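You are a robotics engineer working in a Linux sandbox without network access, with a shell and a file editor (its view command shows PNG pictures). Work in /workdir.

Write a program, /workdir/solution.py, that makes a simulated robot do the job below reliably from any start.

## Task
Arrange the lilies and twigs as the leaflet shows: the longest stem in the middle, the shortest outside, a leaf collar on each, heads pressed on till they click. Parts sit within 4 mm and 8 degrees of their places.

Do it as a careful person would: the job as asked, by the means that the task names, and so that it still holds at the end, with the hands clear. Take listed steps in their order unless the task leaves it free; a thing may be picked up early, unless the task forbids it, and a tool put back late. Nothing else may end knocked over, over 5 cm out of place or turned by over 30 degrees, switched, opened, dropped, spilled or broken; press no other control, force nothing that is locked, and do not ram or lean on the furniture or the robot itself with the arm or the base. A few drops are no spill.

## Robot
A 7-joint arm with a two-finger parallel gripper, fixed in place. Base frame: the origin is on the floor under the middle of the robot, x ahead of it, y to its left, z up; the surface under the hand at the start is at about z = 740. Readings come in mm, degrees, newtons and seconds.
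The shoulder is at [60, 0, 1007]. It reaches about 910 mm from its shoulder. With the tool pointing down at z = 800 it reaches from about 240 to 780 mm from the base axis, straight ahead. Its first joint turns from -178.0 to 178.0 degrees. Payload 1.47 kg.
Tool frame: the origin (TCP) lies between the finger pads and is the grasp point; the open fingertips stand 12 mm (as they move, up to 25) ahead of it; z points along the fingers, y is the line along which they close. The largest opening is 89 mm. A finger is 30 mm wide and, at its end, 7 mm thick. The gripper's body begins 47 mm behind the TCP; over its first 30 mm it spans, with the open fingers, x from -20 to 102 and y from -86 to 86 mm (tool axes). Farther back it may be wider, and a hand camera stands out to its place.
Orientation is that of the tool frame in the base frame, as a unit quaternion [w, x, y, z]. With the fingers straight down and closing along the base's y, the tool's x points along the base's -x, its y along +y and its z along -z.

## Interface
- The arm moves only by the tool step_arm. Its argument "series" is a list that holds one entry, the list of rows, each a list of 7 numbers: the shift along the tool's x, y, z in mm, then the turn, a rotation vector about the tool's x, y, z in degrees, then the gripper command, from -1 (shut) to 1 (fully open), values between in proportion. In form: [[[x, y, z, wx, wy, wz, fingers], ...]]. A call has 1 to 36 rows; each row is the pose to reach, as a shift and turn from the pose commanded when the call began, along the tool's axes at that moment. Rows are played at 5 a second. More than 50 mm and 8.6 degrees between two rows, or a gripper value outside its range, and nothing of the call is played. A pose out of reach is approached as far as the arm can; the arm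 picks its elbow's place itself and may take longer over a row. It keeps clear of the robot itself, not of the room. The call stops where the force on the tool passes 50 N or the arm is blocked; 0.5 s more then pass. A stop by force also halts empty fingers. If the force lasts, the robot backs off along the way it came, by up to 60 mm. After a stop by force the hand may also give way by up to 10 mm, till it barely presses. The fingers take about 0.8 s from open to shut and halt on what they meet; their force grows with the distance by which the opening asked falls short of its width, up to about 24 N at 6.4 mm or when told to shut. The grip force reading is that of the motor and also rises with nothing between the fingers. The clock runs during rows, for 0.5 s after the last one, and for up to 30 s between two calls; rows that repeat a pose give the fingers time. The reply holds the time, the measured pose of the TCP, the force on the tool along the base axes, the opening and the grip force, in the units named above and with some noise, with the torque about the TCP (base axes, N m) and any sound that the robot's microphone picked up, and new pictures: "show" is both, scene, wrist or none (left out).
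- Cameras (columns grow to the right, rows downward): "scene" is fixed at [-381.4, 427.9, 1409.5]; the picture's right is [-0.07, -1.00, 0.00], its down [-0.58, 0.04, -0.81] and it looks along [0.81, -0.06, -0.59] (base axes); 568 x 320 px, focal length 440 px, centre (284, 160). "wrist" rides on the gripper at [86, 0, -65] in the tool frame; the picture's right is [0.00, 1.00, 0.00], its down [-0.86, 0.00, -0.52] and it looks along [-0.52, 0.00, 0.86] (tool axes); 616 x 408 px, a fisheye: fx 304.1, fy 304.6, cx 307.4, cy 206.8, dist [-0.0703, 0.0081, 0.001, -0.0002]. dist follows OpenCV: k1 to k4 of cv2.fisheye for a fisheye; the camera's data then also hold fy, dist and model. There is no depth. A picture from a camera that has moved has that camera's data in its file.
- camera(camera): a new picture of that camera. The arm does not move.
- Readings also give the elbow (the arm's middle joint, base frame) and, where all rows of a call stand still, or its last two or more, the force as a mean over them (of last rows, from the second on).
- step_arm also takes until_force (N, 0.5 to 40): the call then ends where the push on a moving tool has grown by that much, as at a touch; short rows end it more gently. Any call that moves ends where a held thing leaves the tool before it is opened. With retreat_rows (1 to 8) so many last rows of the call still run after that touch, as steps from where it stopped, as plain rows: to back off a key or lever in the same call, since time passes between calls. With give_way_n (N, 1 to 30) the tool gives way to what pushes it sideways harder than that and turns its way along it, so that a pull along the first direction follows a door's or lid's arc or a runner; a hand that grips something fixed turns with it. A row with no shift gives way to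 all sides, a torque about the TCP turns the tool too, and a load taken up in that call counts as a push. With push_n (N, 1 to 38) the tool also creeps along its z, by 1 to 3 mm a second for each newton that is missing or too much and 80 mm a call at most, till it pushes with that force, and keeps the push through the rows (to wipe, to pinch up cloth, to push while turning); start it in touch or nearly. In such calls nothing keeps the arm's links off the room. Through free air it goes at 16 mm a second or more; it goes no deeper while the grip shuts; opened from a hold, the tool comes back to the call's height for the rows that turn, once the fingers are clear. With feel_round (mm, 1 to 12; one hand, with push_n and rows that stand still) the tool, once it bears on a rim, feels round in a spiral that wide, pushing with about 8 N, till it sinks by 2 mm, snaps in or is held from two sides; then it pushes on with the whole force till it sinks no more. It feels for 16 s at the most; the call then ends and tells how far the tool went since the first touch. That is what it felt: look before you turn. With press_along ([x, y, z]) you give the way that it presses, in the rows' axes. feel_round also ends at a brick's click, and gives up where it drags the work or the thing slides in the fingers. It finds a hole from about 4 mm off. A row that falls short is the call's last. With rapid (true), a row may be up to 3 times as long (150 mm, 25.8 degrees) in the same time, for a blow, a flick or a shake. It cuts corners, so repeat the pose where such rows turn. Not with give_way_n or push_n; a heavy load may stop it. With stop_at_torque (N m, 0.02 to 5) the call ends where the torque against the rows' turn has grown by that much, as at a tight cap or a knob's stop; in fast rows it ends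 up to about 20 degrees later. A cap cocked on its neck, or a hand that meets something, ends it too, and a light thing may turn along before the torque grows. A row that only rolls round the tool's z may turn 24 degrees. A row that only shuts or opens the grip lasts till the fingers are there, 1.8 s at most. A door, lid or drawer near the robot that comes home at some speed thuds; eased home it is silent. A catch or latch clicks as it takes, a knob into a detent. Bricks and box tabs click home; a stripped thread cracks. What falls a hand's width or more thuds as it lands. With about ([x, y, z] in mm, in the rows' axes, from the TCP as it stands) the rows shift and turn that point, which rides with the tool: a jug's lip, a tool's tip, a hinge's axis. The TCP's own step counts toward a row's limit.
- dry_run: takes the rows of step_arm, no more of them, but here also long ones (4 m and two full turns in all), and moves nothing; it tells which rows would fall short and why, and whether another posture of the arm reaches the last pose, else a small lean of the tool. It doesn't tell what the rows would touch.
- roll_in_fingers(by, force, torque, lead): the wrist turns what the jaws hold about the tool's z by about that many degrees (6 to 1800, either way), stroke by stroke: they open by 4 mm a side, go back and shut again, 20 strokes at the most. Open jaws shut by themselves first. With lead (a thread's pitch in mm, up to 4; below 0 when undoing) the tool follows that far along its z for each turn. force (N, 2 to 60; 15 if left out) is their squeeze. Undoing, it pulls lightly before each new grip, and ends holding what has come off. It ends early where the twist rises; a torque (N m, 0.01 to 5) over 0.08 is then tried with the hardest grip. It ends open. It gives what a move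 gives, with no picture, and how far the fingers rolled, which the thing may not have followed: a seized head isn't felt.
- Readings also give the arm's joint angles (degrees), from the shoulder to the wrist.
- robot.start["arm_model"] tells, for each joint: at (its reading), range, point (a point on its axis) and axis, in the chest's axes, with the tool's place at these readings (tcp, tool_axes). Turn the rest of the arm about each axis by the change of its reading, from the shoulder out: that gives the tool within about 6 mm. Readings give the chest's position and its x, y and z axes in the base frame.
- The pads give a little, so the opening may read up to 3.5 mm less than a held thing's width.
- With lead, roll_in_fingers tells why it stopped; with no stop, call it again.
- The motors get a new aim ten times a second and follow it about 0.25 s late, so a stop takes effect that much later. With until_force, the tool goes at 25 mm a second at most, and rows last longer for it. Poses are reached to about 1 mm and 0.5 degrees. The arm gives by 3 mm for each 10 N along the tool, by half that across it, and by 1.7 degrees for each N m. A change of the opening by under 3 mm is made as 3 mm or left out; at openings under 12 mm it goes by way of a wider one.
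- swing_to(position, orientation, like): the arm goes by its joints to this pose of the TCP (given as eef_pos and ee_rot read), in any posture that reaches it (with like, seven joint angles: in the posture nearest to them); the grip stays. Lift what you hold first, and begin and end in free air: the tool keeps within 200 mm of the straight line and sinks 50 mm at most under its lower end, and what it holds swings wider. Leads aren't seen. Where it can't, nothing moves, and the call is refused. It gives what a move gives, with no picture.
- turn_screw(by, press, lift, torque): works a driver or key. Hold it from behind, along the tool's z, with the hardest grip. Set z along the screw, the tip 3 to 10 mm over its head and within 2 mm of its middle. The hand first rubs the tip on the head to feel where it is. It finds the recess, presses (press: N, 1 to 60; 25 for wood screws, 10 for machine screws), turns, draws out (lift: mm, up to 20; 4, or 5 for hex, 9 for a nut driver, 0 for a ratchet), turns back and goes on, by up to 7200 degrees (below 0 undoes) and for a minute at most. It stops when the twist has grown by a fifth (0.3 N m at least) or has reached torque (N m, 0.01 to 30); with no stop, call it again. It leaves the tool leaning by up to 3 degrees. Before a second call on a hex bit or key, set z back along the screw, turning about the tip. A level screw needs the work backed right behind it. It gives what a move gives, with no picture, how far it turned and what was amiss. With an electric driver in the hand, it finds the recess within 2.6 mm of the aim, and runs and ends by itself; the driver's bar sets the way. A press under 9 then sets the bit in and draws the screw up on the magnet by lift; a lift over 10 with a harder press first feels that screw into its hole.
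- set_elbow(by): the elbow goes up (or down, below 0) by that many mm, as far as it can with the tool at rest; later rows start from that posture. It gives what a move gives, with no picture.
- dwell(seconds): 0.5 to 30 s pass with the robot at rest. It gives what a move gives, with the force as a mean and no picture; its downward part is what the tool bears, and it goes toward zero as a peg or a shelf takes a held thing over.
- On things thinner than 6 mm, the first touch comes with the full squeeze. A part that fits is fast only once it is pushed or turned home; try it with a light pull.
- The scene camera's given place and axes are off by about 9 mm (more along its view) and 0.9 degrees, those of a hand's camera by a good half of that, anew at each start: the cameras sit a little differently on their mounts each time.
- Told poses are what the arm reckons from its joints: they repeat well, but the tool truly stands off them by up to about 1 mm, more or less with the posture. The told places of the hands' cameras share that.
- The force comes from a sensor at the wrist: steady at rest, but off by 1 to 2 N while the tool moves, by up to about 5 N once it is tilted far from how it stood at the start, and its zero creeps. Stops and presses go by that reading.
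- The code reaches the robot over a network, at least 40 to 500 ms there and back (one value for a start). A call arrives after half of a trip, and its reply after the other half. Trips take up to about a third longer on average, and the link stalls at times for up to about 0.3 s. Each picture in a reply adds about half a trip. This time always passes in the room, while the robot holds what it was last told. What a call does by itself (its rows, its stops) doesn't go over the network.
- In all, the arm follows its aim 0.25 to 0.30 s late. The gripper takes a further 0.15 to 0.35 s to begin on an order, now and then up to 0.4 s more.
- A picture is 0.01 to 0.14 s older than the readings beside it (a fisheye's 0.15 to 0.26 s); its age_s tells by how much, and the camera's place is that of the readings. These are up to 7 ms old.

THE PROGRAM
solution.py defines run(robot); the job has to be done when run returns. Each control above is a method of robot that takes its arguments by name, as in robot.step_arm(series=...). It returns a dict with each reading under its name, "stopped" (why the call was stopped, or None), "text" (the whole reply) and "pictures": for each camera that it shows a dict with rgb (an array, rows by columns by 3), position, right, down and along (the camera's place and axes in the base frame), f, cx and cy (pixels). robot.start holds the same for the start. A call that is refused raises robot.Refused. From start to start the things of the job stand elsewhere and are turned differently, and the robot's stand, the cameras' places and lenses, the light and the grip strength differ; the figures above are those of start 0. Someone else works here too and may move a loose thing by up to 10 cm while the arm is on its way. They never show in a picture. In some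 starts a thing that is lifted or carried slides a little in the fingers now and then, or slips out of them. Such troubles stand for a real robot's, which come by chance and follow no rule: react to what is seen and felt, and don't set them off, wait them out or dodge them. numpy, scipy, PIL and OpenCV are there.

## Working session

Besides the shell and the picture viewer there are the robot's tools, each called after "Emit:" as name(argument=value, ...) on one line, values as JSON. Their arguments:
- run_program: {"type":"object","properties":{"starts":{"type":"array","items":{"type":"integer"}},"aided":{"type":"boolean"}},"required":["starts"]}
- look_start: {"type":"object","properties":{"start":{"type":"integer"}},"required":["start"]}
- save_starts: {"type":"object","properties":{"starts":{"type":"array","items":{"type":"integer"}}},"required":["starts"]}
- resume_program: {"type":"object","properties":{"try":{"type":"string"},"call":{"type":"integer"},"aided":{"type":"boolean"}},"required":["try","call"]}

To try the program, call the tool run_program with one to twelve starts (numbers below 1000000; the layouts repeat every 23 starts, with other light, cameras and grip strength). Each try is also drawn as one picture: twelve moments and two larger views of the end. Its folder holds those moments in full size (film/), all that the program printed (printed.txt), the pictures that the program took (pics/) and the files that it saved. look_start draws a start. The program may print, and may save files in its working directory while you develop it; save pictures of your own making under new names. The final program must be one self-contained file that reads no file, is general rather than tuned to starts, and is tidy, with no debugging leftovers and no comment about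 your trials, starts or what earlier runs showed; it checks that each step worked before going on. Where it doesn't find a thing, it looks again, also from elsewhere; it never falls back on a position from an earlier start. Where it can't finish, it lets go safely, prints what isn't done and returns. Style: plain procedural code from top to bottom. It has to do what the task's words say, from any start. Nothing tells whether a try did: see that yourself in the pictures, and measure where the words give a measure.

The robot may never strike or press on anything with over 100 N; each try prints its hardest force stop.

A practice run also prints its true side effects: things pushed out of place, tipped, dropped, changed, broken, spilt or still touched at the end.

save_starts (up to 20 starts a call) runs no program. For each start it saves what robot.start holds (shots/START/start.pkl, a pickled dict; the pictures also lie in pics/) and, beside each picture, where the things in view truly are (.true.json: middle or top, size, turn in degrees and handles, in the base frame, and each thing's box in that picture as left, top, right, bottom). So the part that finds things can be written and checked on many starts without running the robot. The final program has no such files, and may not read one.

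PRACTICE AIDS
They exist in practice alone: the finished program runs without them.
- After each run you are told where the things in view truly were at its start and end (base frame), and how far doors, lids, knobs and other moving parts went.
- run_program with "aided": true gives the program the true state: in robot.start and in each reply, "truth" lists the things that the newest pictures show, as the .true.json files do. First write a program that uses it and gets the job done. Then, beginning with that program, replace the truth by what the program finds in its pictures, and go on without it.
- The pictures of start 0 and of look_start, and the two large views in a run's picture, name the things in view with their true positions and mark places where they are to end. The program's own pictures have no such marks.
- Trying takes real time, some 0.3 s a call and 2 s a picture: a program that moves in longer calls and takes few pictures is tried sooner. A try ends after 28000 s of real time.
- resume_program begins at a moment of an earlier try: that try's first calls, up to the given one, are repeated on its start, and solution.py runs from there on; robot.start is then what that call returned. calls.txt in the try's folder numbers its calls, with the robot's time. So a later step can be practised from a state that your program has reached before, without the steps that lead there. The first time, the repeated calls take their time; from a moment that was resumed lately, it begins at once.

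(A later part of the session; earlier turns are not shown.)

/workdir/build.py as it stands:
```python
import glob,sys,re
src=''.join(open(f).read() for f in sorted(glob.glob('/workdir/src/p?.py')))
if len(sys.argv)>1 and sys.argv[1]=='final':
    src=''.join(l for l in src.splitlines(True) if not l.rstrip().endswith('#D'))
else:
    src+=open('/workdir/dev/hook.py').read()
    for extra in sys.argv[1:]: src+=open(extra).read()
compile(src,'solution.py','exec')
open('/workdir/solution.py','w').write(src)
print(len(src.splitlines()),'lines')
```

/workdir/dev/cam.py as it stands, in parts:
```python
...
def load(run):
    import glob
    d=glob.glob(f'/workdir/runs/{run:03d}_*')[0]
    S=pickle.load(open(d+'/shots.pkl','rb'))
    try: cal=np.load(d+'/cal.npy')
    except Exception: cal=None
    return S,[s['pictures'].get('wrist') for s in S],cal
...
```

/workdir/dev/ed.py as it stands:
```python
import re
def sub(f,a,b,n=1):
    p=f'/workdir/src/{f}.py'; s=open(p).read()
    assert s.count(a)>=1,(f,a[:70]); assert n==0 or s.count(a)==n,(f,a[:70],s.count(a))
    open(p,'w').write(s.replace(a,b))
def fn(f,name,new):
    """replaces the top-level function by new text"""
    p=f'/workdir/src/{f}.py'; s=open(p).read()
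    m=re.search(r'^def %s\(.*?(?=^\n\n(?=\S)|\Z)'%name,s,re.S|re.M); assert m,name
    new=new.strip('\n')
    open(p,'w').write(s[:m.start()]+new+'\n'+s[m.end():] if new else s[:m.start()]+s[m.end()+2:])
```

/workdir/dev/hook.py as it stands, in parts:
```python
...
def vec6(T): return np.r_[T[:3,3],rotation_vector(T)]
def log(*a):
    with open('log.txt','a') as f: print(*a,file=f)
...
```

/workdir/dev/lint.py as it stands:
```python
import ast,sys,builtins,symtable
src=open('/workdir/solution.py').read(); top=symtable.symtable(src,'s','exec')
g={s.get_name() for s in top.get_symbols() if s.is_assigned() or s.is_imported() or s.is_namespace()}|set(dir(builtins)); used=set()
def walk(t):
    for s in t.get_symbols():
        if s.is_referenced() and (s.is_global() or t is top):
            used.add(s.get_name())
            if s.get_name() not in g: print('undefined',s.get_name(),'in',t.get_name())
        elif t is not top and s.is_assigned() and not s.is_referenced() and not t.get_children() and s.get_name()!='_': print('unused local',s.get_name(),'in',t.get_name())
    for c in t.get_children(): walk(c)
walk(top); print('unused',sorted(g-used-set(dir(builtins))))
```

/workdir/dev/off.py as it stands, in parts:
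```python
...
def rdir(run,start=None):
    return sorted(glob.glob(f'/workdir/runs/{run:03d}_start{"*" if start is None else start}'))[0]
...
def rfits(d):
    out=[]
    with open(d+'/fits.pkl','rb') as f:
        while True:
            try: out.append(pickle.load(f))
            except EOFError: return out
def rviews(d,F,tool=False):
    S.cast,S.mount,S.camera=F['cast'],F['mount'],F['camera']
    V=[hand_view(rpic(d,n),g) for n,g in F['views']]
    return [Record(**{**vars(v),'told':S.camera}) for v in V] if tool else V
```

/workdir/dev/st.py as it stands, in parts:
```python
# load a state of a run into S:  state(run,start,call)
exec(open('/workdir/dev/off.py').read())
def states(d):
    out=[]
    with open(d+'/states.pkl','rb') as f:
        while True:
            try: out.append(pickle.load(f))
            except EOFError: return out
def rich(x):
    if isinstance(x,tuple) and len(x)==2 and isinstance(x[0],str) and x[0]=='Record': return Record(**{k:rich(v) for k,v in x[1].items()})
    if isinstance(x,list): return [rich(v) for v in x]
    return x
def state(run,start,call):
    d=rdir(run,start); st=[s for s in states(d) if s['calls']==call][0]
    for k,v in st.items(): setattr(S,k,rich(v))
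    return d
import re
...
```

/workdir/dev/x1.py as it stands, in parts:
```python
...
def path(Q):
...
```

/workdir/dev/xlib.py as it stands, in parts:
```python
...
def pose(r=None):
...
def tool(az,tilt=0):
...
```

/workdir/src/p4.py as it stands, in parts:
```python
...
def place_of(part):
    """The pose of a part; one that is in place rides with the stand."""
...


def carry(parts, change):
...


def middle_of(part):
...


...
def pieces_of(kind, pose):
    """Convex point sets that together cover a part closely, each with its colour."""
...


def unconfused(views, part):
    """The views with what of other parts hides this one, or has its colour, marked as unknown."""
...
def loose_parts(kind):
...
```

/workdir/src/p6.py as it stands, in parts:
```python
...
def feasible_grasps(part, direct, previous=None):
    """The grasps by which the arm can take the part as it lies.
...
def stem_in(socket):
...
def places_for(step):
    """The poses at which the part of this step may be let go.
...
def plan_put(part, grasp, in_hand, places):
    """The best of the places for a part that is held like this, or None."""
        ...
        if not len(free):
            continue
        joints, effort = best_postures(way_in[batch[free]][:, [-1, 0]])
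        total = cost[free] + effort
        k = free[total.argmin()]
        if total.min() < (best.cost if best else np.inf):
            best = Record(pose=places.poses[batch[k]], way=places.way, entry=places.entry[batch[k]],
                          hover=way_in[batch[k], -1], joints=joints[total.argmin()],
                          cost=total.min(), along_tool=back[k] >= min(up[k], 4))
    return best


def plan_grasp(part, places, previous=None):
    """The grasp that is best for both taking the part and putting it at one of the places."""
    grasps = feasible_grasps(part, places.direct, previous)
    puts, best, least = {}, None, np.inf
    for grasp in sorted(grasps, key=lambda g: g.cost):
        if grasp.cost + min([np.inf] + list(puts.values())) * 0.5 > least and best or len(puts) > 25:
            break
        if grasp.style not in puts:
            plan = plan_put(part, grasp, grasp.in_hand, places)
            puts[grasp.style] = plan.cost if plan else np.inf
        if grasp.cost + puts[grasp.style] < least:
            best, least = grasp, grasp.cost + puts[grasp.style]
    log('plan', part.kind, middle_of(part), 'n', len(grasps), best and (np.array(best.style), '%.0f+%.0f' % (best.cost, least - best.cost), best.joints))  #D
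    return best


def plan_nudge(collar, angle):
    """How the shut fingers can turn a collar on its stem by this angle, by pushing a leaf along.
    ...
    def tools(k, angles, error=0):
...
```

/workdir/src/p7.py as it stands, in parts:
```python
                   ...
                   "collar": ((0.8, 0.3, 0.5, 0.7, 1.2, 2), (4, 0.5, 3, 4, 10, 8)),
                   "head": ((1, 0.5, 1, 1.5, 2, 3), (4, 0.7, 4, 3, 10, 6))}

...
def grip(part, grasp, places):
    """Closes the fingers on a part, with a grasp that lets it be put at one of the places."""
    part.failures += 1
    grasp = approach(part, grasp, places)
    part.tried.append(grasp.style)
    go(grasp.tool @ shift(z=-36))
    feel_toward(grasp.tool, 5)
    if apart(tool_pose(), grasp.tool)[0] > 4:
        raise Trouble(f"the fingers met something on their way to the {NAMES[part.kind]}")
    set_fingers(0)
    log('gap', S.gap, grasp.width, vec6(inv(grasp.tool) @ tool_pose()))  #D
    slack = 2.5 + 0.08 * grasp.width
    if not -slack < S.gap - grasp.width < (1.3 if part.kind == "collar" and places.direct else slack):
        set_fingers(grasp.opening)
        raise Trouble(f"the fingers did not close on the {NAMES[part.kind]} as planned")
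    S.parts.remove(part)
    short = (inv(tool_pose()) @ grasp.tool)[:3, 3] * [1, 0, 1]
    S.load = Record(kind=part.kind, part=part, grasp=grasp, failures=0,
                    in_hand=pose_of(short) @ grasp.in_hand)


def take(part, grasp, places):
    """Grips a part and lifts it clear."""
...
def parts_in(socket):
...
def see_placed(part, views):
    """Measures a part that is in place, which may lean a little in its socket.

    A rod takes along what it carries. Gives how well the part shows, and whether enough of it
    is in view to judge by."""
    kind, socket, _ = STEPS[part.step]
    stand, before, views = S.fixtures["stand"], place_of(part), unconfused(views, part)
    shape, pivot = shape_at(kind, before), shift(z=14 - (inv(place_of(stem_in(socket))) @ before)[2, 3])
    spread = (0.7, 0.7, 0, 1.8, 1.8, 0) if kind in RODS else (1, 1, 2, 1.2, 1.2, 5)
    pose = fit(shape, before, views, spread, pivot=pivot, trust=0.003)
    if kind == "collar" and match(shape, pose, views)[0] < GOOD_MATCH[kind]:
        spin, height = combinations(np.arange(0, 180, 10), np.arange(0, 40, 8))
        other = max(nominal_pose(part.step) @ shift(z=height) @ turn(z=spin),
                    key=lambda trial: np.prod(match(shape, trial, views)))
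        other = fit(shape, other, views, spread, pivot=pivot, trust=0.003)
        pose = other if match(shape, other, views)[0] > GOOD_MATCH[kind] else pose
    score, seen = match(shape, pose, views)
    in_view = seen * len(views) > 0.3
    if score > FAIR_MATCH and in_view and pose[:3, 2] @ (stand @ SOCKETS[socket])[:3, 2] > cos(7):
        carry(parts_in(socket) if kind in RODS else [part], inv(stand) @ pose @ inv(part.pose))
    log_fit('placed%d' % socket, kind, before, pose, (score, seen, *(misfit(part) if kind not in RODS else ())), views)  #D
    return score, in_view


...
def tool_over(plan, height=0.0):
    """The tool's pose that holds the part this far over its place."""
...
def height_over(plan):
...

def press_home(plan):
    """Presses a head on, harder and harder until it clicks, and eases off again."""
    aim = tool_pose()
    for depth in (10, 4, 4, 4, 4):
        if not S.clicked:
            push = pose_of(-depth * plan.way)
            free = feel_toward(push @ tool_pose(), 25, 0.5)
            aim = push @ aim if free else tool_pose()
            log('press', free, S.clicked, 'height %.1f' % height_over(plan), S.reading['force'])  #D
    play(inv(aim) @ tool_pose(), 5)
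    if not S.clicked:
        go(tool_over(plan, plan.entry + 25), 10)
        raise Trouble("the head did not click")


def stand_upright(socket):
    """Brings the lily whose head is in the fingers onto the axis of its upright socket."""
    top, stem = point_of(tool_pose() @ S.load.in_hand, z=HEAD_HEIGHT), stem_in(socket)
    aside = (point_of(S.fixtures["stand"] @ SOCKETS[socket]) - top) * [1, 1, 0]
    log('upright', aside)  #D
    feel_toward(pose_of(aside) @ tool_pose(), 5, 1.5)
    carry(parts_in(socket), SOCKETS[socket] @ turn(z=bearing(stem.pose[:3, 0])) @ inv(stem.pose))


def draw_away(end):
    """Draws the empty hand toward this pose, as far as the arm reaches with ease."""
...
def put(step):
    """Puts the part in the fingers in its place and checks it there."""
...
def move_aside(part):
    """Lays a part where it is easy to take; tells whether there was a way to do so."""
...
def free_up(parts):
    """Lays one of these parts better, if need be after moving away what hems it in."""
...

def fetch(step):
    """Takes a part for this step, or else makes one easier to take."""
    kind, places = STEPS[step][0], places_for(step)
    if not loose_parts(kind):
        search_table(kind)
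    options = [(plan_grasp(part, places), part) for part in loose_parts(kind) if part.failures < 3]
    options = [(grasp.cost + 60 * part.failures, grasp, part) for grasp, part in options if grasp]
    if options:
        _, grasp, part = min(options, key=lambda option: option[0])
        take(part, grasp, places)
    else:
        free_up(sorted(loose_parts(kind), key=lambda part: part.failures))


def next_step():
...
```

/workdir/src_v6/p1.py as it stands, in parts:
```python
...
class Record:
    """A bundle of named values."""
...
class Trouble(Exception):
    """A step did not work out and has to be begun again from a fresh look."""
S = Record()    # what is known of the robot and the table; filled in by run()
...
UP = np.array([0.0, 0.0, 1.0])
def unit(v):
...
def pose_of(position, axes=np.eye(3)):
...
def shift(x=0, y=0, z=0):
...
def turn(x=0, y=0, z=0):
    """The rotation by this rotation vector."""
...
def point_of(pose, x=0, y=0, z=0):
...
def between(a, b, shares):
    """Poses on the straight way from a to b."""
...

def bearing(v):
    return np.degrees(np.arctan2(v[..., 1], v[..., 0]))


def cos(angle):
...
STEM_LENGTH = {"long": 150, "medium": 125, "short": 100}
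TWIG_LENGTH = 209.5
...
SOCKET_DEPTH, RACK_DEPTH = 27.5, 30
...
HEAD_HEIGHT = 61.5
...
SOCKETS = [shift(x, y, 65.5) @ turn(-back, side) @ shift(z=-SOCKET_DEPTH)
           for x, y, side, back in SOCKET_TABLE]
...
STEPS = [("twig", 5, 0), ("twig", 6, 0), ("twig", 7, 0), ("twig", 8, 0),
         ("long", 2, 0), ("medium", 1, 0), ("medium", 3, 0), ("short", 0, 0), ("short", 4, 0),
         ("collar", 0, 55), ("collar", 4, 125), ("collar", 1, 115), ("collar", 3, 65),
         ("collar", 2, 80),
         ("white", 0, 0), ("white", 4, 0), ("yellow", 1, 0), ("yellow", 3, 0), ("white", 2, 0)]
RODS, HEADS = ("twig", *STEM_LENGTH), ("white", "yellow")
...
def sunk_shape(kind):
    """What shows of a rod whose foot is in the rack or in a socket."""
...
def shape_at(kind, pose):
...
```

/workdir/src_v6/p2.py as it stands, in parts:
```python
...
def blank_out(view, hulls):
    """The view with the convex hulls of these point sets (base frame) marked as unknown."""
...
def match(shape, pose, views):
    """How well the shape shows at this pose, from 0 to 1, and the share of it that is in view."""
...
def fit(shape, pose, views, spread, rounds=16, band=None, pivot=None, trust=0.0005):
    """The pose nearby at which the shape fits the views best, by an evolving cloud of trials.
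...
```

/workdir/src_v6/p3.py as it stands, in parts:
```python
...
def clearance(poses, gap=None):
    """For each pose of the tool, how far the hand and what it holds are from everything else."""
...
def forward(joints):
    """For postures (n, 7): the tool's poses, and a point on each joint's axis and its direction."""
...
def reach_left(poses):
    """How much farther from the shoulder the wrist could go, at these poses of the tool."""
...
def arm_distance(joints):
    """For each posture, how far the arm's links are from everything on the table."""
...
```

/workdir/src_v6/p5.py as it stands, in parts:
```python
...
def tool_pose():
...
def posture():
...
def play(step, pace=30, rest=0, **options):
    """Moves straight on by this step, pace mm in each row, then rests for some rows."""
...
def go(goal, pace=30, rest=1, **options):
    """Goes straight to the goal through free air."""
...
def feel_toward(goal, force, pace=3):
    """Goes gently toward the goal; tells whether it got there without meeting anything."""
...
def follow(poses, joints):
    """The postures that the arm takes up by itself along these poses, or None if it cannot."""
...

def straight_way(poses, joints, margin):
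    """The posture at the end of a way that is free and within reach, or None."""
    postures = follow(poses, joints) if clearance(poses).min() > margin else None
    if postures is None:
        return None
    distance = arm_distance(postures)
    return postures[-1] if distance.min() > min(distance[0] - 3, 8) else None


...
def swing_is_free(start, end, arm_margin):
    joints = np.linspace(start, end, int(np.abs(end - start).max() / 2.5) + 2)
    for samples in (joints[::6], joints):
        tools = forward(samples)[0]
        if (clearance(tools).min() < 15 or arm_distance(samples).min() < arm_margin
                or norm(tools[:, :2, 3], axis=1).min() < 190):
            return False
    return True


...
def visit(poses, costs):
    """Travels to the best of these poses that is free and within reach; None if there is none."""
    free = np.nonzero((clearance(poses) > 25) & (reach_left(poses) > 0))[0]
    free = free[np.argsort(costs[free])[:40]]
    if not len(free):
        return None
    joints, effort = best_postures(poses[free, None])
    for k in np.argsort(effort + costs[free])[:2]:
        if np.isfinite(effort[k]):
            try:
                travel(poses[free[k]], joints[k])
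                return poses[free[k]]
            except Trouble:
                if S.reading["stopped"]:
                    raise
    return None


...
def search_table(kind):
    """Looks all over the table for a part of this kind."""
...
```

View /workdir/start0/pics/000_scene.png

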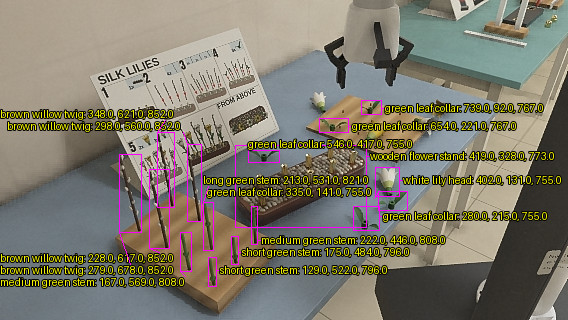

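```bash
cd /workdir && cat > /tmp/e2.py <<'EOF'
exec(open('/workdir/dev/ed.py').read())
# base axis
sub('p5','''def straight_way(poses, joints, margin):
    """The posture at the end of a way that is free and within reach, or None."""
    postures = follow(poses, joints) if clearance(poses).min() > margin else None
''','''def keeps_off_base(poses):
    radius = norm(poses[:, :2, 3], axis=1)
    return radius.min() > min(200, radius[0] - 4)


def straight_way(poses, joints, margin):
    """The posture at the end of a way that is free and within reach, or None."""
    free = keeps_off_base(poses) and clearance(poses).min() > margin
    postures = follow(poses, joints) if free else None
''')
sub('p5','''        if (clearance(tools).min() < 15 or arm_distance(samples).min() < arm_margin
                or norm(tools[:, :2, 3], axis=1).min() < 190):
''','''        if (not keeps_off_base(tools) or clearance(tools).min() < 15
                or arm_distance(samples).min() < arm_margin):
''')
sub('p5','''    free = np.nonzero((clearance(poses) > 25) & (reach_left(poses) > 0))[0]
''','''    free = np.nonzero((clearance(poses) > 25) & (reach_left(poses) > 0)
                      & (norm(poses[:, :2, 3], axis=1) > 240))[0]
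''')
# plan totals
sub('p6','''                          cost=total.min(), along_tool=back[k] >= min(up[k], 4))''',
'''                          cost=total.min(), exact=places.cost[batch[k]] == 0,
                          along_tool=back[k] >= min(up[k], 4))''')
fn('p6','plan_grasp','''
def plan_grasp(part, places, previous=None):
    """The grasp that is best for both taking the part and putting it at one of the places."""
    puts, best = {}, None
    for grasp in sorted(feasible_grasps(part, places.direct, previous), key=lambda g: g.cost):
        cheapest_put = min((put.cost for put in puts.values() if put), default=0)
        if best and grasp.cost + 0.5 * cheapest_put > best.total or len(puts) > 25:
            break
        if grasp.style not in puts:
            puts[grasp.style] = plan_put(part, grasp, grasp.in_hand, places)
        grasp.put = puts[grasp.style]
        grasp.total = grasp.cost + grasp.put.cost if grasp.put else np.inf
        if grasp.total < (best.total if best else np.inf):
            best = grasp
    log('plan', part.kind, middle_of(part), 'n', len(puts), best and (np.array(best.style), '%.0f+%.0f' % (best.cost, best.put.cost), best.joints))  #D
    return best
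''')
fn('p7','fetch','''
def fetch(step):
    """Takes a part for this step, or else makes one easier to take."""
    kind, places = STEPS[step][0], places_for(step)
    if not loose_parts(kind):
        search_table(kind)
    options = [(plan_grasp(part, places), part) for part in loose_parts(kind) if part.failures < 3]
    options = [(grasp.total + 60 * part.failures, grasp, part) for grasp, part in options if grasp]
    if not options:
        return free_up(sorted(loose_parts(kind), key=lambda part: part.failures))
    _, grasp, part = min(options, key=lambda option: option[0])
    if kind not in HEADS or grasp.put.exact or part.tried or not move_aside(part):
        take(part, grasp, places)
''')
sub('p7','''    slack = 2.5 + 0.08 * grasp.width
''','''    slack = min(2.5 + 0.08 * grasp.width, 4)
''')
sub('p7','"head": ((1, 0.5, 1, 1.5, 2, 3), (4, 0.7, 4, 3, 10, 6))}','"head": ((1, 0.5, 1, 1.5, 2, 0.7), (4, 0.7, 4, 3, 10, 2))}')
fn('p7','stand_upright','''
def stand_upright(socket):
    """Brings the lily whose head is in the fingers onto the axis of its upright socket."""
    pivot, stem = point_of(S.fixtures["stand"] @ SOCKETS[socket], z=SOCKET_DEPTH / 2), stem_in(socket)
    axis = unit(point_of(tool_pose() @ S.load.in_hand, z=HEAD_HEIGHT) - pivot)
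    raising = pose_of(pivot) @ turn(*np.degrees(np.cross(axis, UP))) @ pose_of(-pivot)
    log('upright', np.degrees(np.cross(axis, UP)))  #D
    feel_toward(raising @ tool_pose(), 5, 1.5)
    carry(parts_in(socket), SOCKETS[socket] @ turn(z=bearing(stem.pose[:3, 0])) @ inv(stem.pose))
''')
fn('p7','press_home','''
def press_home(plan):
    """Presses a head on, harder and harder until it clicks or slides in the fingers; eases off."""
    aim = tool_pose()
    for depth in () if S.clicked else (10, 4, 4, 4, 4):
        push, height = pose_of(-depth * plan.way), height_over(plan)
        free = feel_toward(push @ tool_pose(), 25, 0.5)
        aim = push @ aim if free else tool_pose()
        log('press', free, S.clicked, 'height %.1f' % height_over(plan), S.reading['force'])  #D
        if S.clicked or height_over(plan) < min(-3, height - 0.8 * depth):
            break
    play(inv(aim) @ tool_pose(), 5)
    if not S.clicked:
        go(tool_over(plan, plan.entry + 25), 10)
        raise Trouble("the head did not click")
''')
EOF
python /tmp/e2.py
cat > dev/t22.py <<'EOF'
# stem lean clamp test
exec(open('/workdir/dev/st.py').read())
for d in sorted(glob.glob('/workdir/runs/02[5-9]_start*')):
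    if not os.path.exists(d+'/fits.pkl'): continue
    st=None
    for F in rfits(d):
        if F['tag'].startswith('placed') and F['kind'] in STEM_LENGTH and F['truth']:
            k=int(F['tag'][6:]); kind=F['kind']; L=STEM_LENGTH[kind]; T=[t for t in F['truth'] if kind in t['name']]
            if not T: continue
            sock=F['fixtures']['stand']@SOCKETS[k]
            lean=np.degrees(np.arccos(min(1,F['after'][:3,2]@sock[:3,2])))
            if lean<4.5: continue
            if st is None:
                st=states(d)[0]
                for kk,v in st.items(): setattr(S,kk,rich(v))
            S.fixtures=F['fixtures']
            S.parts=[Record(kind=kk,pose=p if s is None else inv(S.fixtures['stand'])@p,step=s) for kk,p,s in F['parts']]
            part=stem_in(k); V=rviews(d,F)
            if F['in_hand'] is not None:
                hk=[f for f in rfits(d) if f['tag']=='load' and f['call']<=F['call']][-1]['kind']
                V=[blank_out(v,[p for p,_ in pieces_of(hk,v.tool@F['in_hand'])]) for v in V]
            V=unconfused(V,part); shape=sunk_shape(kind)
            up=sock@turn(z=bearing((inv(sock)@F['after'])[:3,0]))
            start=between(up,F['after'],[3/lean])[0]
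            P=fit(shape,start,V,(0.7,0.7,0,0.8,0.8,0),pivot=shift(z=14),trust=0.003)
            l2=np.degrees(np.arccos(min(1,P[:3,2]@sock[:3,2])))
            e=[min(((point_of(p,z=L/2)-t['centre'])[:2] for t in T),key=norm) for p in (F['before'],F['after'],P)]
            tt=min(T,key=lambda t:norm(point_of(P,z=L/2)-t['centre']))['tilt']
            print(d[-11:],F['call'],kind,'lean %.1f -> %.1f'%(lean,l2),'err',np.array([norm(x) for x in e]),'tilt',np.degrees(np.arccos([p[2,2] for p in (F['before'],F['after'],P)])),tt,'score %.2f %.2f'%(match(shape,F['after'],V)[0],match(shape,P,V)[0]),'top moved %.1f'%norm(point_of(P,z=L)-point_of(F['after'],z=L)))
EOF
python dev/t22.py
```

```text
025_start26 430 short lean 5.4 -> 4.8 err [1.34 3.43 3.43] tilt [13.74 15.31 14.53] 13 score 0.76 0.76 top moved 0.1
025_start26 433 short lean 5.6 -> 3.1 err [1.34 2.49 0.64] tilt [13.74 15.58 13.11] 13 score 0.64 0.63 top moved 4.0
025_start26 435 short lean 5.1 -> 3.1 err [2.49 2.06 0.58] tilt [15.58 14.99 13.06] 13 score 0.62 0.62 top moved 3.4
025_start26 520 short lean 5.2 -> 4.7 err [3.26 0.75 0.58] tilt [12.92 15.19 14.69] 13 score 0.88 0.89 top moved 0.1
025_start26 523 short lean 5.2 -> 4.8 err [0.75 0.57 0.7 ] tilt [15.19 15.15 14.77] 13 score 0.85 0.85 top moved 0.2
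025_start48 307 short lean 4.6 -> 4.1 err [1.63 2.12 2.03] tilt [13.4  13.72 13.4 ] 12 score 0.75 0.74 top moved 0.3
026_start44 492 short lean 5.2 -> 5.2 err [1.6  1.82 1.82] tilt [13.68 15.01 14.99] 12 score 0.87 0.87 top moved 0.0
026_start44 539 short lean 5.0 -> 4.4 err [0.32 1.46 1.8 ] tilt [12.   14.98 14.43] 12 score 0.85 0.84 top moved 0.1
026_start44 542 short lean 4.9 -> 4.3 err [1.46 1.56 1.95] tilt [14.98 14.88 14.33] 12 score 0.79 0.78 top moved 0.1
026_start71 519 short lean 9.4 -> 7.3 err [4.82 1.49 0.95] tilt [12.29 17.97 16.31] 12 score 0.77 0.72 top moved 0.6
026_start71 522 short lean 9.3 -> 5.3 err [4.82 1.56 0.87] tilt [12.29 18.01 14.63] 12 score 0.52 0.45 top moved 3.0
026_start71 639 medium lean 5.5 -> 4.9 err [1.72 2.38 2.93] tilt [4.87 9.5  9.25] 7 score 0.81 0.81 top moved 0.1
026_start71 642 medium lean 5.6 -> 5.1 err [1.72 2.46 2.94] tilt [4.87 9.91 9.57] 7 score 0.71 0.71 top moved 0.2
026_start71 644 medium lean 5.5 -> 4.9 err [2.46 2.41 2.75] tilt [9.91 9.77 9.32] 7 score 0.58 0.58 top moved 0.3
026_start72 415 short lean 4.6 -> 4.3 err [2.41 4.19 3.96] tilt [11.63 14.5  14.07] 13 score 0.80 0.80 top moved 0.0
026_start72 418 short lean 4.7 -> 4.4 err [2.41 3.2  3.06] tilt [11.63 14.69 14.42] 13 score 0.65 0.65 top moved 0.3
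026_start72 420 short lean 4.6 -> 4.2 err [3.2  2.85 2.51] tilt [14.69 14.59 14.19] 13 score 0.63 0.63 top moved 0.2
026_start72 477 short lean 5.4 -> 4.7 err [2.49 1.15 0.61] tilt [13.26 15.34 14.71] 12 score 0.87 0.87 top moved 0.2
026_start72 480 short lean 5.6 -> 4.6 err [1.15 0.84 0.52] tilt [15.34 15.58 14.58] 12 score 0.82 0.82 top moved 0.4
027_start29 435 short lean 4.9 -> 4.3 err [2.02 0.33 0.86] tilt [11.61 14.86 14.28] 12 score 0.94 0.94 top moved 0.1
027_start29 438 short lean 5.8 -> 4.9 err [2.02 0.28 1.21] tilt [11.61 15.74 14.84] 12 score 0.87 0.87 top moved 0.2
027_start29 440 short lean 5.5 -> 4.8 err [0.28 0.09 0.95] tilt [15.74 15.47 14.84] 12 score 0.86 0.88 top moved 0.3
027_start29 468 short lean 5.2 -> 4.5 err [3.1  1.24 0.98] tilt [13.26 15.16 14.49] 13 score 0.90 0.90 top moved 0.1
027_start29 471 short lean 5.3 -> 4.7 err [3.1  0.92 0.7 ] tilt [13.26 15.28 14.69] 13 score 0.91 0.91 top moved 0.1
027_start29 532 medium lean 6.1 -> 5.3 err [2.25 2.09 2.82] tilt [ 7.8  10.91 10.17] 8 score 0.86 0.85 top moved 0.2
027_start29 536 medium lean 5.5 -> 4.8 err [1.47 1.64 2.1 ] tilt [ 8.27 10.34  9.71] 8 score 0.87 0.86 top moved 0.2
027_start33 418 short lean 4.7 -> 3.8 err [2.7  1.56 1.45] tilt [11.93 13.93 13.27] 12 score 0.80 0.79 top moved 0.3
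027_start33 421 short lean 5.2 -> 4.2 err [1.56 1.35 1.54] tilt [13.93 14.17 13.34] 12 score 0.76 0.76 top moved 0.4
027_start38 234 short lean 4.5 -> 4.7 err [0.03 1.57 1.39] tilt [10.   14.29 14.47] 12 score 0.73 0.74 top moved 0.0
027_start38 278 short lean 4.9 -> 4.1 err [3.56 1.56 1.16] tilt [14.29 14.88 14.03] 12 score 0.66 0.68 top moved 0.4
027_start38 395 short lean 5.2 -> 4.4 err [1.84 0.34 0.97] tilt [12.38 14.7  14.02] 13 score 0.44 0.44 top moved 0.1
027_start38 398 short lean 9.2 -> 4.4 err [1.84 1.93 0.56] tilt [12.38 18.89 14.18] 13 score 0.45 0.35 top moved 5.6
027_start38 425 short lean 5.1 -> 3.4 err [1.22 1.2  0.86] tilt [13.22 14.92 13.39] 12 score 0.71 0.46 top moved 3.2
027_start39 455 short lean 5.9 -> 5.1 err [2.85 0.29 0.59] tilt [12.08 15.84 15.12] 13 score 0.89 0.89 top moved 0.1
027_start39 458 short lean 5.8 -> 5.1 err [2.85 0.85 1.36] tilt [12.08 15.78 15.08] 13 score 0.84 0.86 top moved 0.1
027_start39 460 short lean 5.6 -> 5.0 err [0.85 1.47 1.7 ] tilt [15.78 15.52 14.93] 13 score 0.85 0.85 top moved 0.1
027_start42 430 short lean 5.3 -> 4.3 err [1.71 0.73 0.64] tilt [13.47 15.3  14.33] 12 score 0.92 0.93 top moved 0.1
027_start42 433 short lean 5.3 -> 4.5 err [0.78 0.68 1.21] tilt [13.47 15.22 14.53] 12 score 0.87 0.87 top moved 0.1
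027_start42 460 short lean 5.8 -> 5.6 err [3.22 1.85 1.67] tilt [13.01 15.8  15.52] 12 score 0.93 0.93 top moved 0.1
027_start42 463 short lean 4.6 -> 4.2 err [0.39 0.49 0.43] tilt [13.01 14.55 14.14] 12 score 0.92 0.92 top moved 0.0
028_start46 437 short lean 5.9 -> 5.2 err [4.45 2.32 2.05] tilt [11.68 15.89 15.13] 13 score 0.88 0.89 top moved 0.3
028_start46 440 short lean 6.3 -> 5.5 err [4.45 2.5  2.05] tilt [11.68 16.04 15.3 ] 13 score 0.82 0.81 top moved 0.3
028_start46 442 short lean 5.6 -> 4.9 err [2.5  2.57 2.17] tilt [16.04 15.33 14.7 ] 13 score 0.83 0.83 top moved 0.1
028_start46 467 short lean 7.2 -> 6.4 err [1.68 3.09 3.41] tilt [13.17 17.13 16.23] 13 score 0.72 0.71 top moved 0.1
028_start46 470 short lean 6.9 -> 4.1 err [1.68 2.1  0.89] tilt [13.17 16.83 14.12] 13 score 0.56 0.55 top moved 3.5
028_start46 472 short lean 6.4 -> 3.9 err [2.1  1.92 0.75] tilt [16.83 16.35 13.86] 13 score 0.52 0.54 top moved 3.5
028_start47 473 short lean 6.9 -> 3.5 err [1.57 1.38 0.35] tilt [11.53 16.32 13.12] 13 score 0.70 0.66 top moved 4.0
028_start47 475 short lean 7.8 -> 4.0 err [1.38 2.04 0.5 ] tilt [16.32 17.16 13.63] 13 score 0.69 0.63 top moved 5.7
028_start47 494 short lean 6.7 -> 5.3 err [1.38 1.15 1.98] tilt [16.32 16.15 14.94] 13 score 0.82 0.81 top moved 0.5
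028_start51 446 short lean 5.0 -> 4.3 err [3.04 1.78 1.97] tilt [11.67 14.66 14.06] 12 score 0.84 0.85 top moved 0.1
028_start51 449 short lean 5.6 -> 4.5 err [3.04 2.42 2.26] tilt [11.67 15.21 14.3 ] 12 score 0.91 0.92 top moved 0.2
028_start63 398 short lean 4.8 -> 4.2 err [1.05 1.06 0.87] tilt [13.45 14.8  14.21] 12 score 0.84 0.85 top moved 0.1
028_start63 401 short lean 4.7 -> 4.2 err [1.06 0.47 0.43] tilt [14.8  14.66 14.17] 12 score 0.82 0.82 top moved 0.1
028_start63 431 short lean 4.5 -> 4.0 err [2.43 0.61 0.15] tilt [11.17 14.46 14.  ] 12 score 0.86 0.88 top moved 0.1
```

```bash
cd /workdir && cat > /tmp/e3.py <<'EOF'
exec(open('/workdir/dev/ed.py').read())
sub('p7','''    pose = fit(shape, before, views, spread, pivot=pivot, trust=0.003)
    if kind == "collar" and''','''    pose = fit(shape, before, views, spread, pivot=pivot, trust=0.003)
    lean = angle_between(pose[:3, 2], hole[:3, 2])
    if kind in RODS and lean > 4.5:
        pose = between(hole @ turn(z=bearing((inv(hole) @ pose)[:3, 0])), pose, [3 / lean])[0]
        pose = fit(shape, pose, views, (0.7, 0.7, 0, 0.8, 0.8, 0), pivot=pivot, trust=0.003)
    if kind == "collar" and''')
sub('p7','''    shape, pivot = shape_at(kind, before), shift(z=14 - (inv(place_of(stem_in(socket))) @ before)[2, 3])
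''','''    shape, hole = shape_at(kind, before), stand @ SOCKETS[socket]
    pivot = shift(z=SOCKET_DEPTH / 2 - (inv(place_of(stem_in(socket))) @ before)[2, 3])
''')
sub('p7','''and pose[:3, 2] @ (stand @ SOCKETS[socket])[:3, 2] > cos(7):''','''and angle_between(pose[:3, 2], hole[:3, 2]) < 7:''')
sub('p1','''def bearing(v):''','''def angle_between(a, b):
    return np.degrees(np.arctan2(norm(np.cross(a, b)), a @ b))


def bearing(v):''')
EOF
python /tmp/e3.py; python build.py; python dev/lint.py | grep -v "unused local"; W=200 ./lg 28 51 12 12 | cut -c1-170 | head -20; sed -n '328,340p' runs/028_start51/replies.txt | cut -c1-200; cat dev/t16.py | head -80
```

```text
2524 lines
unused ['DEFAULTS', 'log_grasps', 'run', 'stem_shape']
=== step 12 [('collar', 3, 65)] call 327 t 941 real 867
plan collar [567.9 -228.5 752.4] n 84 (([12., 14., 0., 0., 0.]), '28+42', ([5.5, 29.3, -33.2, 105.7, 19.4, 50.7, 54. ]))
plan collar [296.8 -465.1 752.1] n 60 (([12., 14., 0., 11., 0.]), '37+35', ([-64.7, 18.2, 0.1, 117.2, 1.3, 42.5, -107.6]))
 fit part collar #332 p124 d [0.6 0.2 0.2 -0. -1.3 0.1] score 0.83 ERR [-1.4 -0.2 0.9] tilt 1/0 yaw 89/89.0
plan collar [567.6 -228.1 752.6] n 91 (([12., 14., 0., 0., 0.]), '27+42', ([-3.5, 27.5, -23.6, 105.3, 14.5, 50.5, 56.6]))
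 fit part collar #335 p125 d [-0. 0.2 0. 0.2 0. 0.1] score 0.84 ERR [-1.5 -0.2 0.9] tilt 1/0 yaw 89/89.0
plan collar [567.5 -228.2 752.6] n 91 (([12., 14., 0., 0., 0.]), '26+42', ([-3.4, 27.6, -23.6, 105.1, 14.3, 50.7, 56.7]))
TROUBLE the fingers met something on their way to the leaf collar 
=== step 12 [('collar', 3, 65)] call 337 t 971 real 891
plan collar [567.5 -228.2 752.6] n 91 (([12., 14., 0., 4., 0.]), '29+41', ([-2.9, 27.3, -23.7, 105.5, 14.3, 50.6, 57.1]))
plan collar [296.8 -465.1 752.1] n 60 (([12., 14., 0., 11., 0.]), '37+35', ([-64.7, 18.2, 0.1, 117.2, 1.3, 42.5, -107.6]))
 fit part collar #343 p127 d [-0.8 -0.1 -0.3 2.1 1.6 -0.8] score 0.84 ERR [-1.2 -0.7 0.2] tilt 1/0 yaw 41/41.0
plan collar [296.8 -465.8 751.9] n 46 (([12., 14., 0., 11., 0.]), '39+37', ([-63.6, 19.5, -0.1, 114.8, -1.7, 45.2, -103.6]))
 fit part collar #346 p128 d [0. 0. -0.2 0.1 -0.3 0.1] score 0.84 ERR [-1.2 -0.8 -0.1] tilt 1/0 yaw 41/41.0
plan collar [296.7 -465.8 751.6] n 43 (([12., 14., 0., 11., 0.]), '36+36', ([-63.7, 19.6, -0.1, 114.6, -1.4, 45.4, -104.1]))
gap 14.3 14 [0.5 0.7 -0. -0.1 0.4 -0.1]
 fit load collar #354 p130 d [0.7 -0.6 -0.4 0.9 -0.5 0.6] score 0.76 0.76 ERR [0.1 1.1 -0.5] tilt 6/7 yaw 177/177.0
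 fit stand stand #354 p130 d [1.1 0.1 0. 0. 0. -0.1] score 0.21 0.21 1.92 
 fit placed3 medium #354 p130 d [1.2 0.6 0. 0.2 -0.3 -0. ] score 0.75 0.97 ERR [-1.2 0. 0.2] tilt 6/6 yaw -69/-178.0
 fit load collar #357 p132 d [-0.1 -0.1 -0.2 -0.1 0.2 -0. ] score 0.77 0.77 ERR [0.4 1. -0.7] tilt 6/7 yaw 176/176.0
327 941.4 [352.9, -69.0, 975.0] [-0.7, -0.1, -0.3] 24.5 0.1 [-10. -30.   6. 143. -12.  72. 134.] None []
328 950.3 [352.3, -69.0, 1064.4] [-0.5, -0.2, -0.6] 24.5 0.0 [-11. -32.   6. 130. -11.  86. 131.] None []
329 953.6 [567.8, -227.9, 875.4] [-0.9, -0.4, -0.5] 24.5 0.0 [-15.  22. -10. 104.   3.  54.  64.] None []
330 954.9 [568.4, -227.4, 835.5] [-0.7, -0.5, -0.2] 24.5 0.0 [-16.  25.  -9. 106.   5.  49.  64.] None []
331 956.4 [536.9, -227.1, 835.1] [-0.3, -0.7, -0.4] 24.5 0.1 [-16.  21. -10. 114.   4.  46.  62.] None []
332 958.4 [599.6, -227.4, 835.4] [-0.5, -0.3, -0.2] 24.5 0.0 [-15.  30.  -9.  98.   5.  51.  65.] None []
333 961.6 [567.6, -228.7, 835.6] [-0.7, -0.7, -0.3] 24.5 0.0 [-16.  26.  -9. 105.   6.  50.  62.] None []
334 963.1 [568.0, -228.9, 835.6] [-0.4, -0.6, -0.2] 24.5 0.1 [-16.  26.  -9. 105.   6.  50.  63.] None []
335 964.5 [567.5, -229.1, 807.3] [-0.7, -0.4, -0.3] 24.5 0.1 [-16.  28.  -9. 107.   7.  46.  62.] None []
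336 967.7 [567.5, -228.2, 802.1] [-0.5, -0.3, -0.1] 24.5 0.0 [-16.  29.  -9. 107.   7.  45.  62.] None []
337 971.0 [572.3, -231.1, 772.1] [-0.5, -0.1, -0.4] 24.5 0.1 [-16.  33.  -9. 106.   7.  41.  61.] None []
338 974.3 [568.5, -229.0, 825.8] [-0.7, -0.2, -0.4] 24.5 0.1 [-16.  27. -10. 106.   6.  49.  62.] None []
339 982.8 [568.1, -228.7, 914.8] [-0.8, -0.6, -0.2] 24.5 0.1 [-15.  20. -11. 100.   4.  61.  63.] None []
# logical simulation of the whole job with ideal perception and action:  t16.py LAYOUT[:dx,dy] ...
exec(open('/workdir/dev/t6.py').read().split("if __name__")[0])
EV=[]
def take(part,grasp,places):
    S.parts.remove(part); part.tried.append(grasp.style); S.load=Record(kind=part.kind,part=part,grasp=grasp,in_hand=grasp.in_hand,failures=0)
def settle(p):
    if p.kind in RODS:
        if p.pose[2,2]<.9: p.pose=settled(p.kind,p.pose)
        return
    if p.kind=='collar' and p.pose[2,2]>.9: p.pose=pose_of(p.pose[:3,3])@turn(z=bearing(p.pose[:3,0]))
    b=moved_balls(p.pose,SHAPES[p.kind].balls); h=(b[:,2]-b[:,3]-support_height(b[:,:3],-3)).min()
    p.pose=shift(z=-h-(1 if p.kind=='collar' and p.pose[2,2]>.9 else 0.5))@p.pose
def set_aside():
    plan=plan_for_load(spare_places(S.load.part)); p=S.load.part; g=S.load.grasp; was=middle_of(p); up=p.pose[2,2]; S.load=None; p.pose=plan.pose; p.step=None; p.failures=0; settle(p); S.parts.append(p)
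    EV.append('[%d %s r%.0f u%.1f w%.0f%+.0f c%.0f+%.0f>u%.1f z%.0f]'%(next_step(),p.kind[0],norm(was[:2]),up,g.width,g.style[2],g.cost,plan.cost,p.pose[2,2],support_height(middle_of(p)[None])[0]-740))
def put(step):
    plan=plan_for_load(places_for(step)); p=S.load.part; g=S.load.grasp; S.load=None
    spin=bearing((inv(nominal_pose(step))@plan.pose)[:3,0]); p.pose=inv(S.fixtures['stand'])@nominal_pose(step)@turn(z=spin); p.step=step; p.failures=0; S.parts.append(p)
    if g.cost+plan.cost>130: EV.append('%d%s%+.0f/%.0f:%.0f+%.0f'%(step,p.kind[0],g.style[2],g.style[3],g.cost,plan.cost))
def straighten(c):
    c.failures+=1; tw=misfit(c)[1]; pl=plan_nudge(c,-tw); EV.append('(nudge %.0f %s)'%(tw,'ok' if pl else 'NONE'))
    if pl: c.pose=c.pose@turn(z=-tw)
def search_last_seen(): pass
def inspect(): pass
def lose(p): pass
def simulate():
    S.last_seen=[]; tries=np.zeros(20,int)
    while tries[step:=next_step()]<6:
        tries[step]+=1
        try:
            if advance(step): return True
        except Trouble as t: EV.append('!%d %s'%(step,t)); tries[step]+=2
    return False
if __name__=='__main__':
  for a in sys.argv[1:]:
    s,*m=a.split(':'); fake(int(s)); EV.clear(); t=time.time(); S.load=None
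    if m: S.fixtures['stand']=shift(*map(float,m[0].split(',')))@S.fixtures['stand']
    ok=simulate(); print(a,'OK' if ok else 'FAIL',' '.join(EV),'t%.0f'%(time.time()-t),flush=True)
```

```bash
cd /workdir && sed -n '334,340p' runs/028_start51/calls.txt | cut -c1-400; grep -c "" runs/028_start51/calls.txt; grep -l "met something" runs/02*/log.txt; python - <<'EOF'
exec(open('/workdir/dev/st.py').read())
d=rdir(28,51)
for F in rfits(d):
    if F['call'] in (332,335): print(F['call'],vec6(F['tool']),F['tool'][:3,2])
EOF
```

```text
334 963.1 s step_arm
335 964.5 s step_arm
336 967.7 s step_arm
337 971.0 s step_arm
338 974.3 s step_arm
339 982.8 s step_arm
340 986.4 s step_arm
575
runs/023_start31/log.txt
runs/025_start41/log.txt
runs/026_start72/log.txt
runs/028_start51/log.txt
332 [ 599.6  -227.4   835.4   126.07 -127.51    1.08] [-0.   -0.02 -1.  ]
335 [ 567.5  -229.1   807.3  -126.23  127.67    0.72] [ 0.    0.01 -1.  ]
```

```bash
cd /workdir && for d in 023_start31 025_start41 026_start72; do grep -A1 "met something" runs/$d/log.txt | grep -o "call [0-9]*" | while read a c; do echo $d $c; sed -n "${c},$((c+1))p" runs/$d/replies.txt | cut -c1-200; done; done; python - <<'EOF'
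exec(open('/workdir/dev/st.py').read())
d=state(28,51,337)
print({k:vec6(v) for k,v in S.fixtures.items()}); print(S.outline)
q=posture()[None]; print(q,arm_distance(q),clearance(tool_pose()[None])); t,p,a=forward(q); print(p[0],vec6(t[0]),vec6(tool_pose()))
for p in S.parts: print(p.kind,p.step,middle_of(p))
EOF
```

```text
023_start31 335
334 959.6 [507.6, 88.9, 801.8] [-0.1, -0.1, 0.1] 24.5 0.1 [  6.  14.   5. 130.  -3.  38. -39.] None []
335 963.2 [508.3, 88.4, 771.0] [-0.1, -0.1, 1.3] 24.5 0.0 [  7.  18.   5. 130.  -4.  33. -38.] stopped in row 13: the force on the tool changed by as much as was asked; the commanded pose now lies on 
025_start41 674
673 1630.9 [510.4, 275.6, 810.6] [-0.2, 1.7, 0.3] 68.4 0.0 [ 44.  19. -12. 125.   6.  26.   9.] None []
674 1634.2 [515.8, 278.5, 780.6] [-0.4, 1.8, 1.9] 68.4 0.0 [ 42.  24. -10. 124.   8.  22.   7.] stopped in row 13: the force on the tool changed by as much as was asked; the commanded pose now lies on
025_start41 684
683 1652.8 [521.7, 279.3, 811.6] [-0.4, 1.7, 0.0] 67.9 0.1 [ 41.  26. -10. 109.   6.  47.   8.] None []
684 1656.0 [520.6, 278.4, 781.3] [0.0, 1.8, 1.1] 67.9 0.1 [ 40.  29. -10. 110.   6.  43.   7.] stopped in row 12: the force on the tool changed by as much as was asked; the commanded pose now lies on 
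025_start41 694
693 1676.5 [510.9, 275.7, 810.3] [-0.8, 1.5, -0.1] 67.9 0.1 [ 39.  19.  -8. 124.  10.  28.   8.] None []
694 1679.5 [515.8, 278.6, 782.9] [-1.0, 1.5, 0.7] 67.9 0.1 [ 38.  24.  -7. 123.  11.  25.   7.] stopped in row 12: the force on the tool changed by as much as was asked; the commanded pose now lies on
025_start41 704
703 1699.4 [531.4, 286.6, 809.9] [-0.2, 2.1, -0.4] 67.9 0.0 [35. 38. -6. 88.  8. 70.  8.] None []
704 1702.7 [524.7, 285.0, 783.2] [0.3, 2.2, 0.8] 67.9 0.0 [35. 39. -6. 92.  8. 65.  8.] stopped in row 13: the force on the tool changed by as much as was asked; the commanded pose now lies on the row
026_start72 563
562 1422.9 [-41.0, 545.1, 804.5] [0.1, 0.1, 0.5] 67.6 0.1 [115.  22. -19. 132. -40.  -4.  45.] None []
563 1426.0 [-41.2, 560.7, 778.6] [0.0, 0.3, 0.6] 67.6 0.0 [115.  28. -20. 128. -38.  -6.  46.] stopped in row 13: the arm was blocked (arm near the robot's body); the commanded pose is now the measure
{'board': array([ 459.58, -488.07,  740.  ,    0.  ,    0.  ,   90.63]), 'rack': array([434.37, 188.99, 740.  ,   0.  ,   0.  ,  72.46]), 'stand': array([ 362.47, -132.41,  740.  ,    0.  ,    0.  ,  -69.37]), 'leaflet': array([ 699.11, -179.  ,  740.  ,   -0.  ,   -0.  ,  -95.95])}
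[[ 910.  520.]
 [ 220.  520.]
 [ 210. -100.]
 [ 220. -820.]
 [ 880. -820.]
 [ 920. -800.]
 [ 920.  510.]]
[[-16.5  32.9  -8.6 106.3   7.3  41.1  61.4]] [4.44] [-1.19]
[[  60.      0.   1007.  ]
 [  60.      0.   1007.  ]
 [ 212.6   -45.2  1253.01]
 [ 252.16  -65.08 1224.82]
 [ 504.98 -194.56 1018.35]
 [ 504.98 -194.56 1018.35]
 [ 571.73 -231.67  921.7 ]] [ 572.43 -231.61  771.9  -126.43  127.83   -0.27] [ 572.3  -231.1   772.1  -126.4   127.83   -0.18]
yellow None [ 379.77 -435.88  766.46]
yellow None [ 351.68 -619.85  760.71]
white None [ 588.93 -335.08  754.23]
white None [ 554.58 -497.23  781.96]
white None [ 515.73 -629.39  760.1 ]
collar None [ 567.51 -228.16  752.59]
collar None [ 296.75 -465.11  752.11]
twig 0 [362.38  -8.54 880.56]
twig 1 [388.73 -80.07 881.54]
twig 2 [ 417.6  -154.82  881.44]
twig 3 [ 443.77 -225.65  880.61]
long 4 [ 339.2  -137.87  852.95]
medium 5 [316.16 -74.35 840.23]
medium 6 [ 365.82 -205.27  840.32]
short 7 [293.53 -12.18 827.43]
short 8 [ 389.56 -267.56  827.63]
collar 9 [293.11  -9.42 837.76]
collar 10 [ 389.84 -270.48  837.88]
collar 11 [315.16 -70.33 863.45]
```

View /workdir/runs/028_start51/film/08_1001s.png

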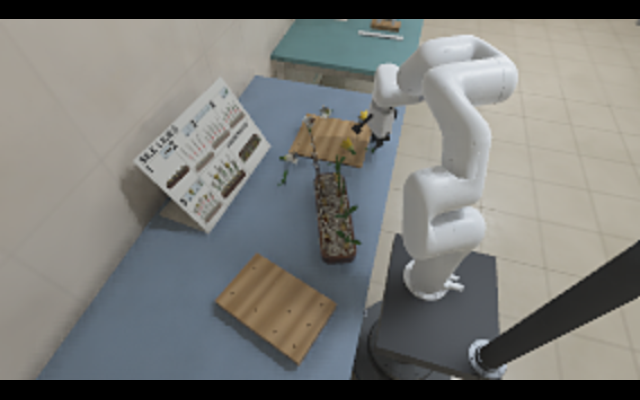

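```bash
cd /workdir && python - <<'EOF'
exec(open('/workdir/dev/st.py').read())
d=state(28,51,337)
q=posture()[None]; t,p,a=forward(q); p=p[0]; a=a[0]
print('axes',a); print('J5 axis dist from J4 point',norm(np.cross(p[3]-p[4],a[4])))
F=np.column_stack([a[4],a[5],np.cross(a[4],a[5])])
print('J4 in forearm frame',(p[3]-p[5])@F,'flange',(p[6]-p[5])@F, 'tcp',(t[0][:3,3]-p[5])@F)
for part in S.parts:
    if part.kind=='twig':
        top=point_of(place_of(part),z=TWIG_LENGTH); print(top,(top-p[5])@F, (inv(t[0])@np.r_[top,1])[:3])
EOF
ls runs/028_start51/pics | head -3; ls start0 start0/pics shots | head -30
```

```text
axes [[ 0.    0.    1.  ]
 [ 0.28  0.96 -0.  ]
 [ 0.52 -0.15  0.84]
 [ 0.4   0.91 -0.08]
 [ 0.58 -0.32 -0.75]
 [ 0.49  0.87  0.  ]
 [ 0.    0.   -1.  ]]
J5 axis dist from J4 point 77.47465815199085
J4 in forearm frame [-342.51   -9.89  -76.84] flange [123.01  -0.05  -6.45] tcp [ 235.9    -0.06 -104.92]
[371.67  12.75 982.7 ] [-116.65  115.74 -187.14] [-242.24  202.43 -211.66]
[402.79 -68.47 984.69] [ -74.13   60.05 -135.54] [-161.36  170.41 -213.53]
[ 435.5  -155.37  984.64] [-27.36   0.19 -82.16] [ -74.83  136.75 -213.36]
[ 464.68 -235.64  982.76] [ 16.63 -55.62 -34.74] [   5.12  106.69 -211.37]
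000_scene.json
000_scene.png
000_wrist.json
shots:
0
1
10
11
12
13
14
15
16
17
18
19
2
20
21
22
3
4
5
6
7
8
9

start0:
pics

start0/pics:
000_scene.json
```

```bash
cd /workdir && python - <<'EOF'
import cv2,glob,numpy as np
fs=sorted(glob.glob('runs/028_start51/film/*.png'))
ims=[cv2.imread(f) for f in fs]
print(ims[0].shape)
out=np.vstack([np.hstack([cv2.resize(ims[k][20:300,250:570],None,fx=1.25,fy=1.25,interpolation=cv2.INTER_CUBIC) for k in row]) for row in ((0,1,2,3),(4,5,6,7),(8,9,10,11))])
cv2.imwrite('v/arm.png',out)
EOF
```

```text
(400, 640, 3)
```

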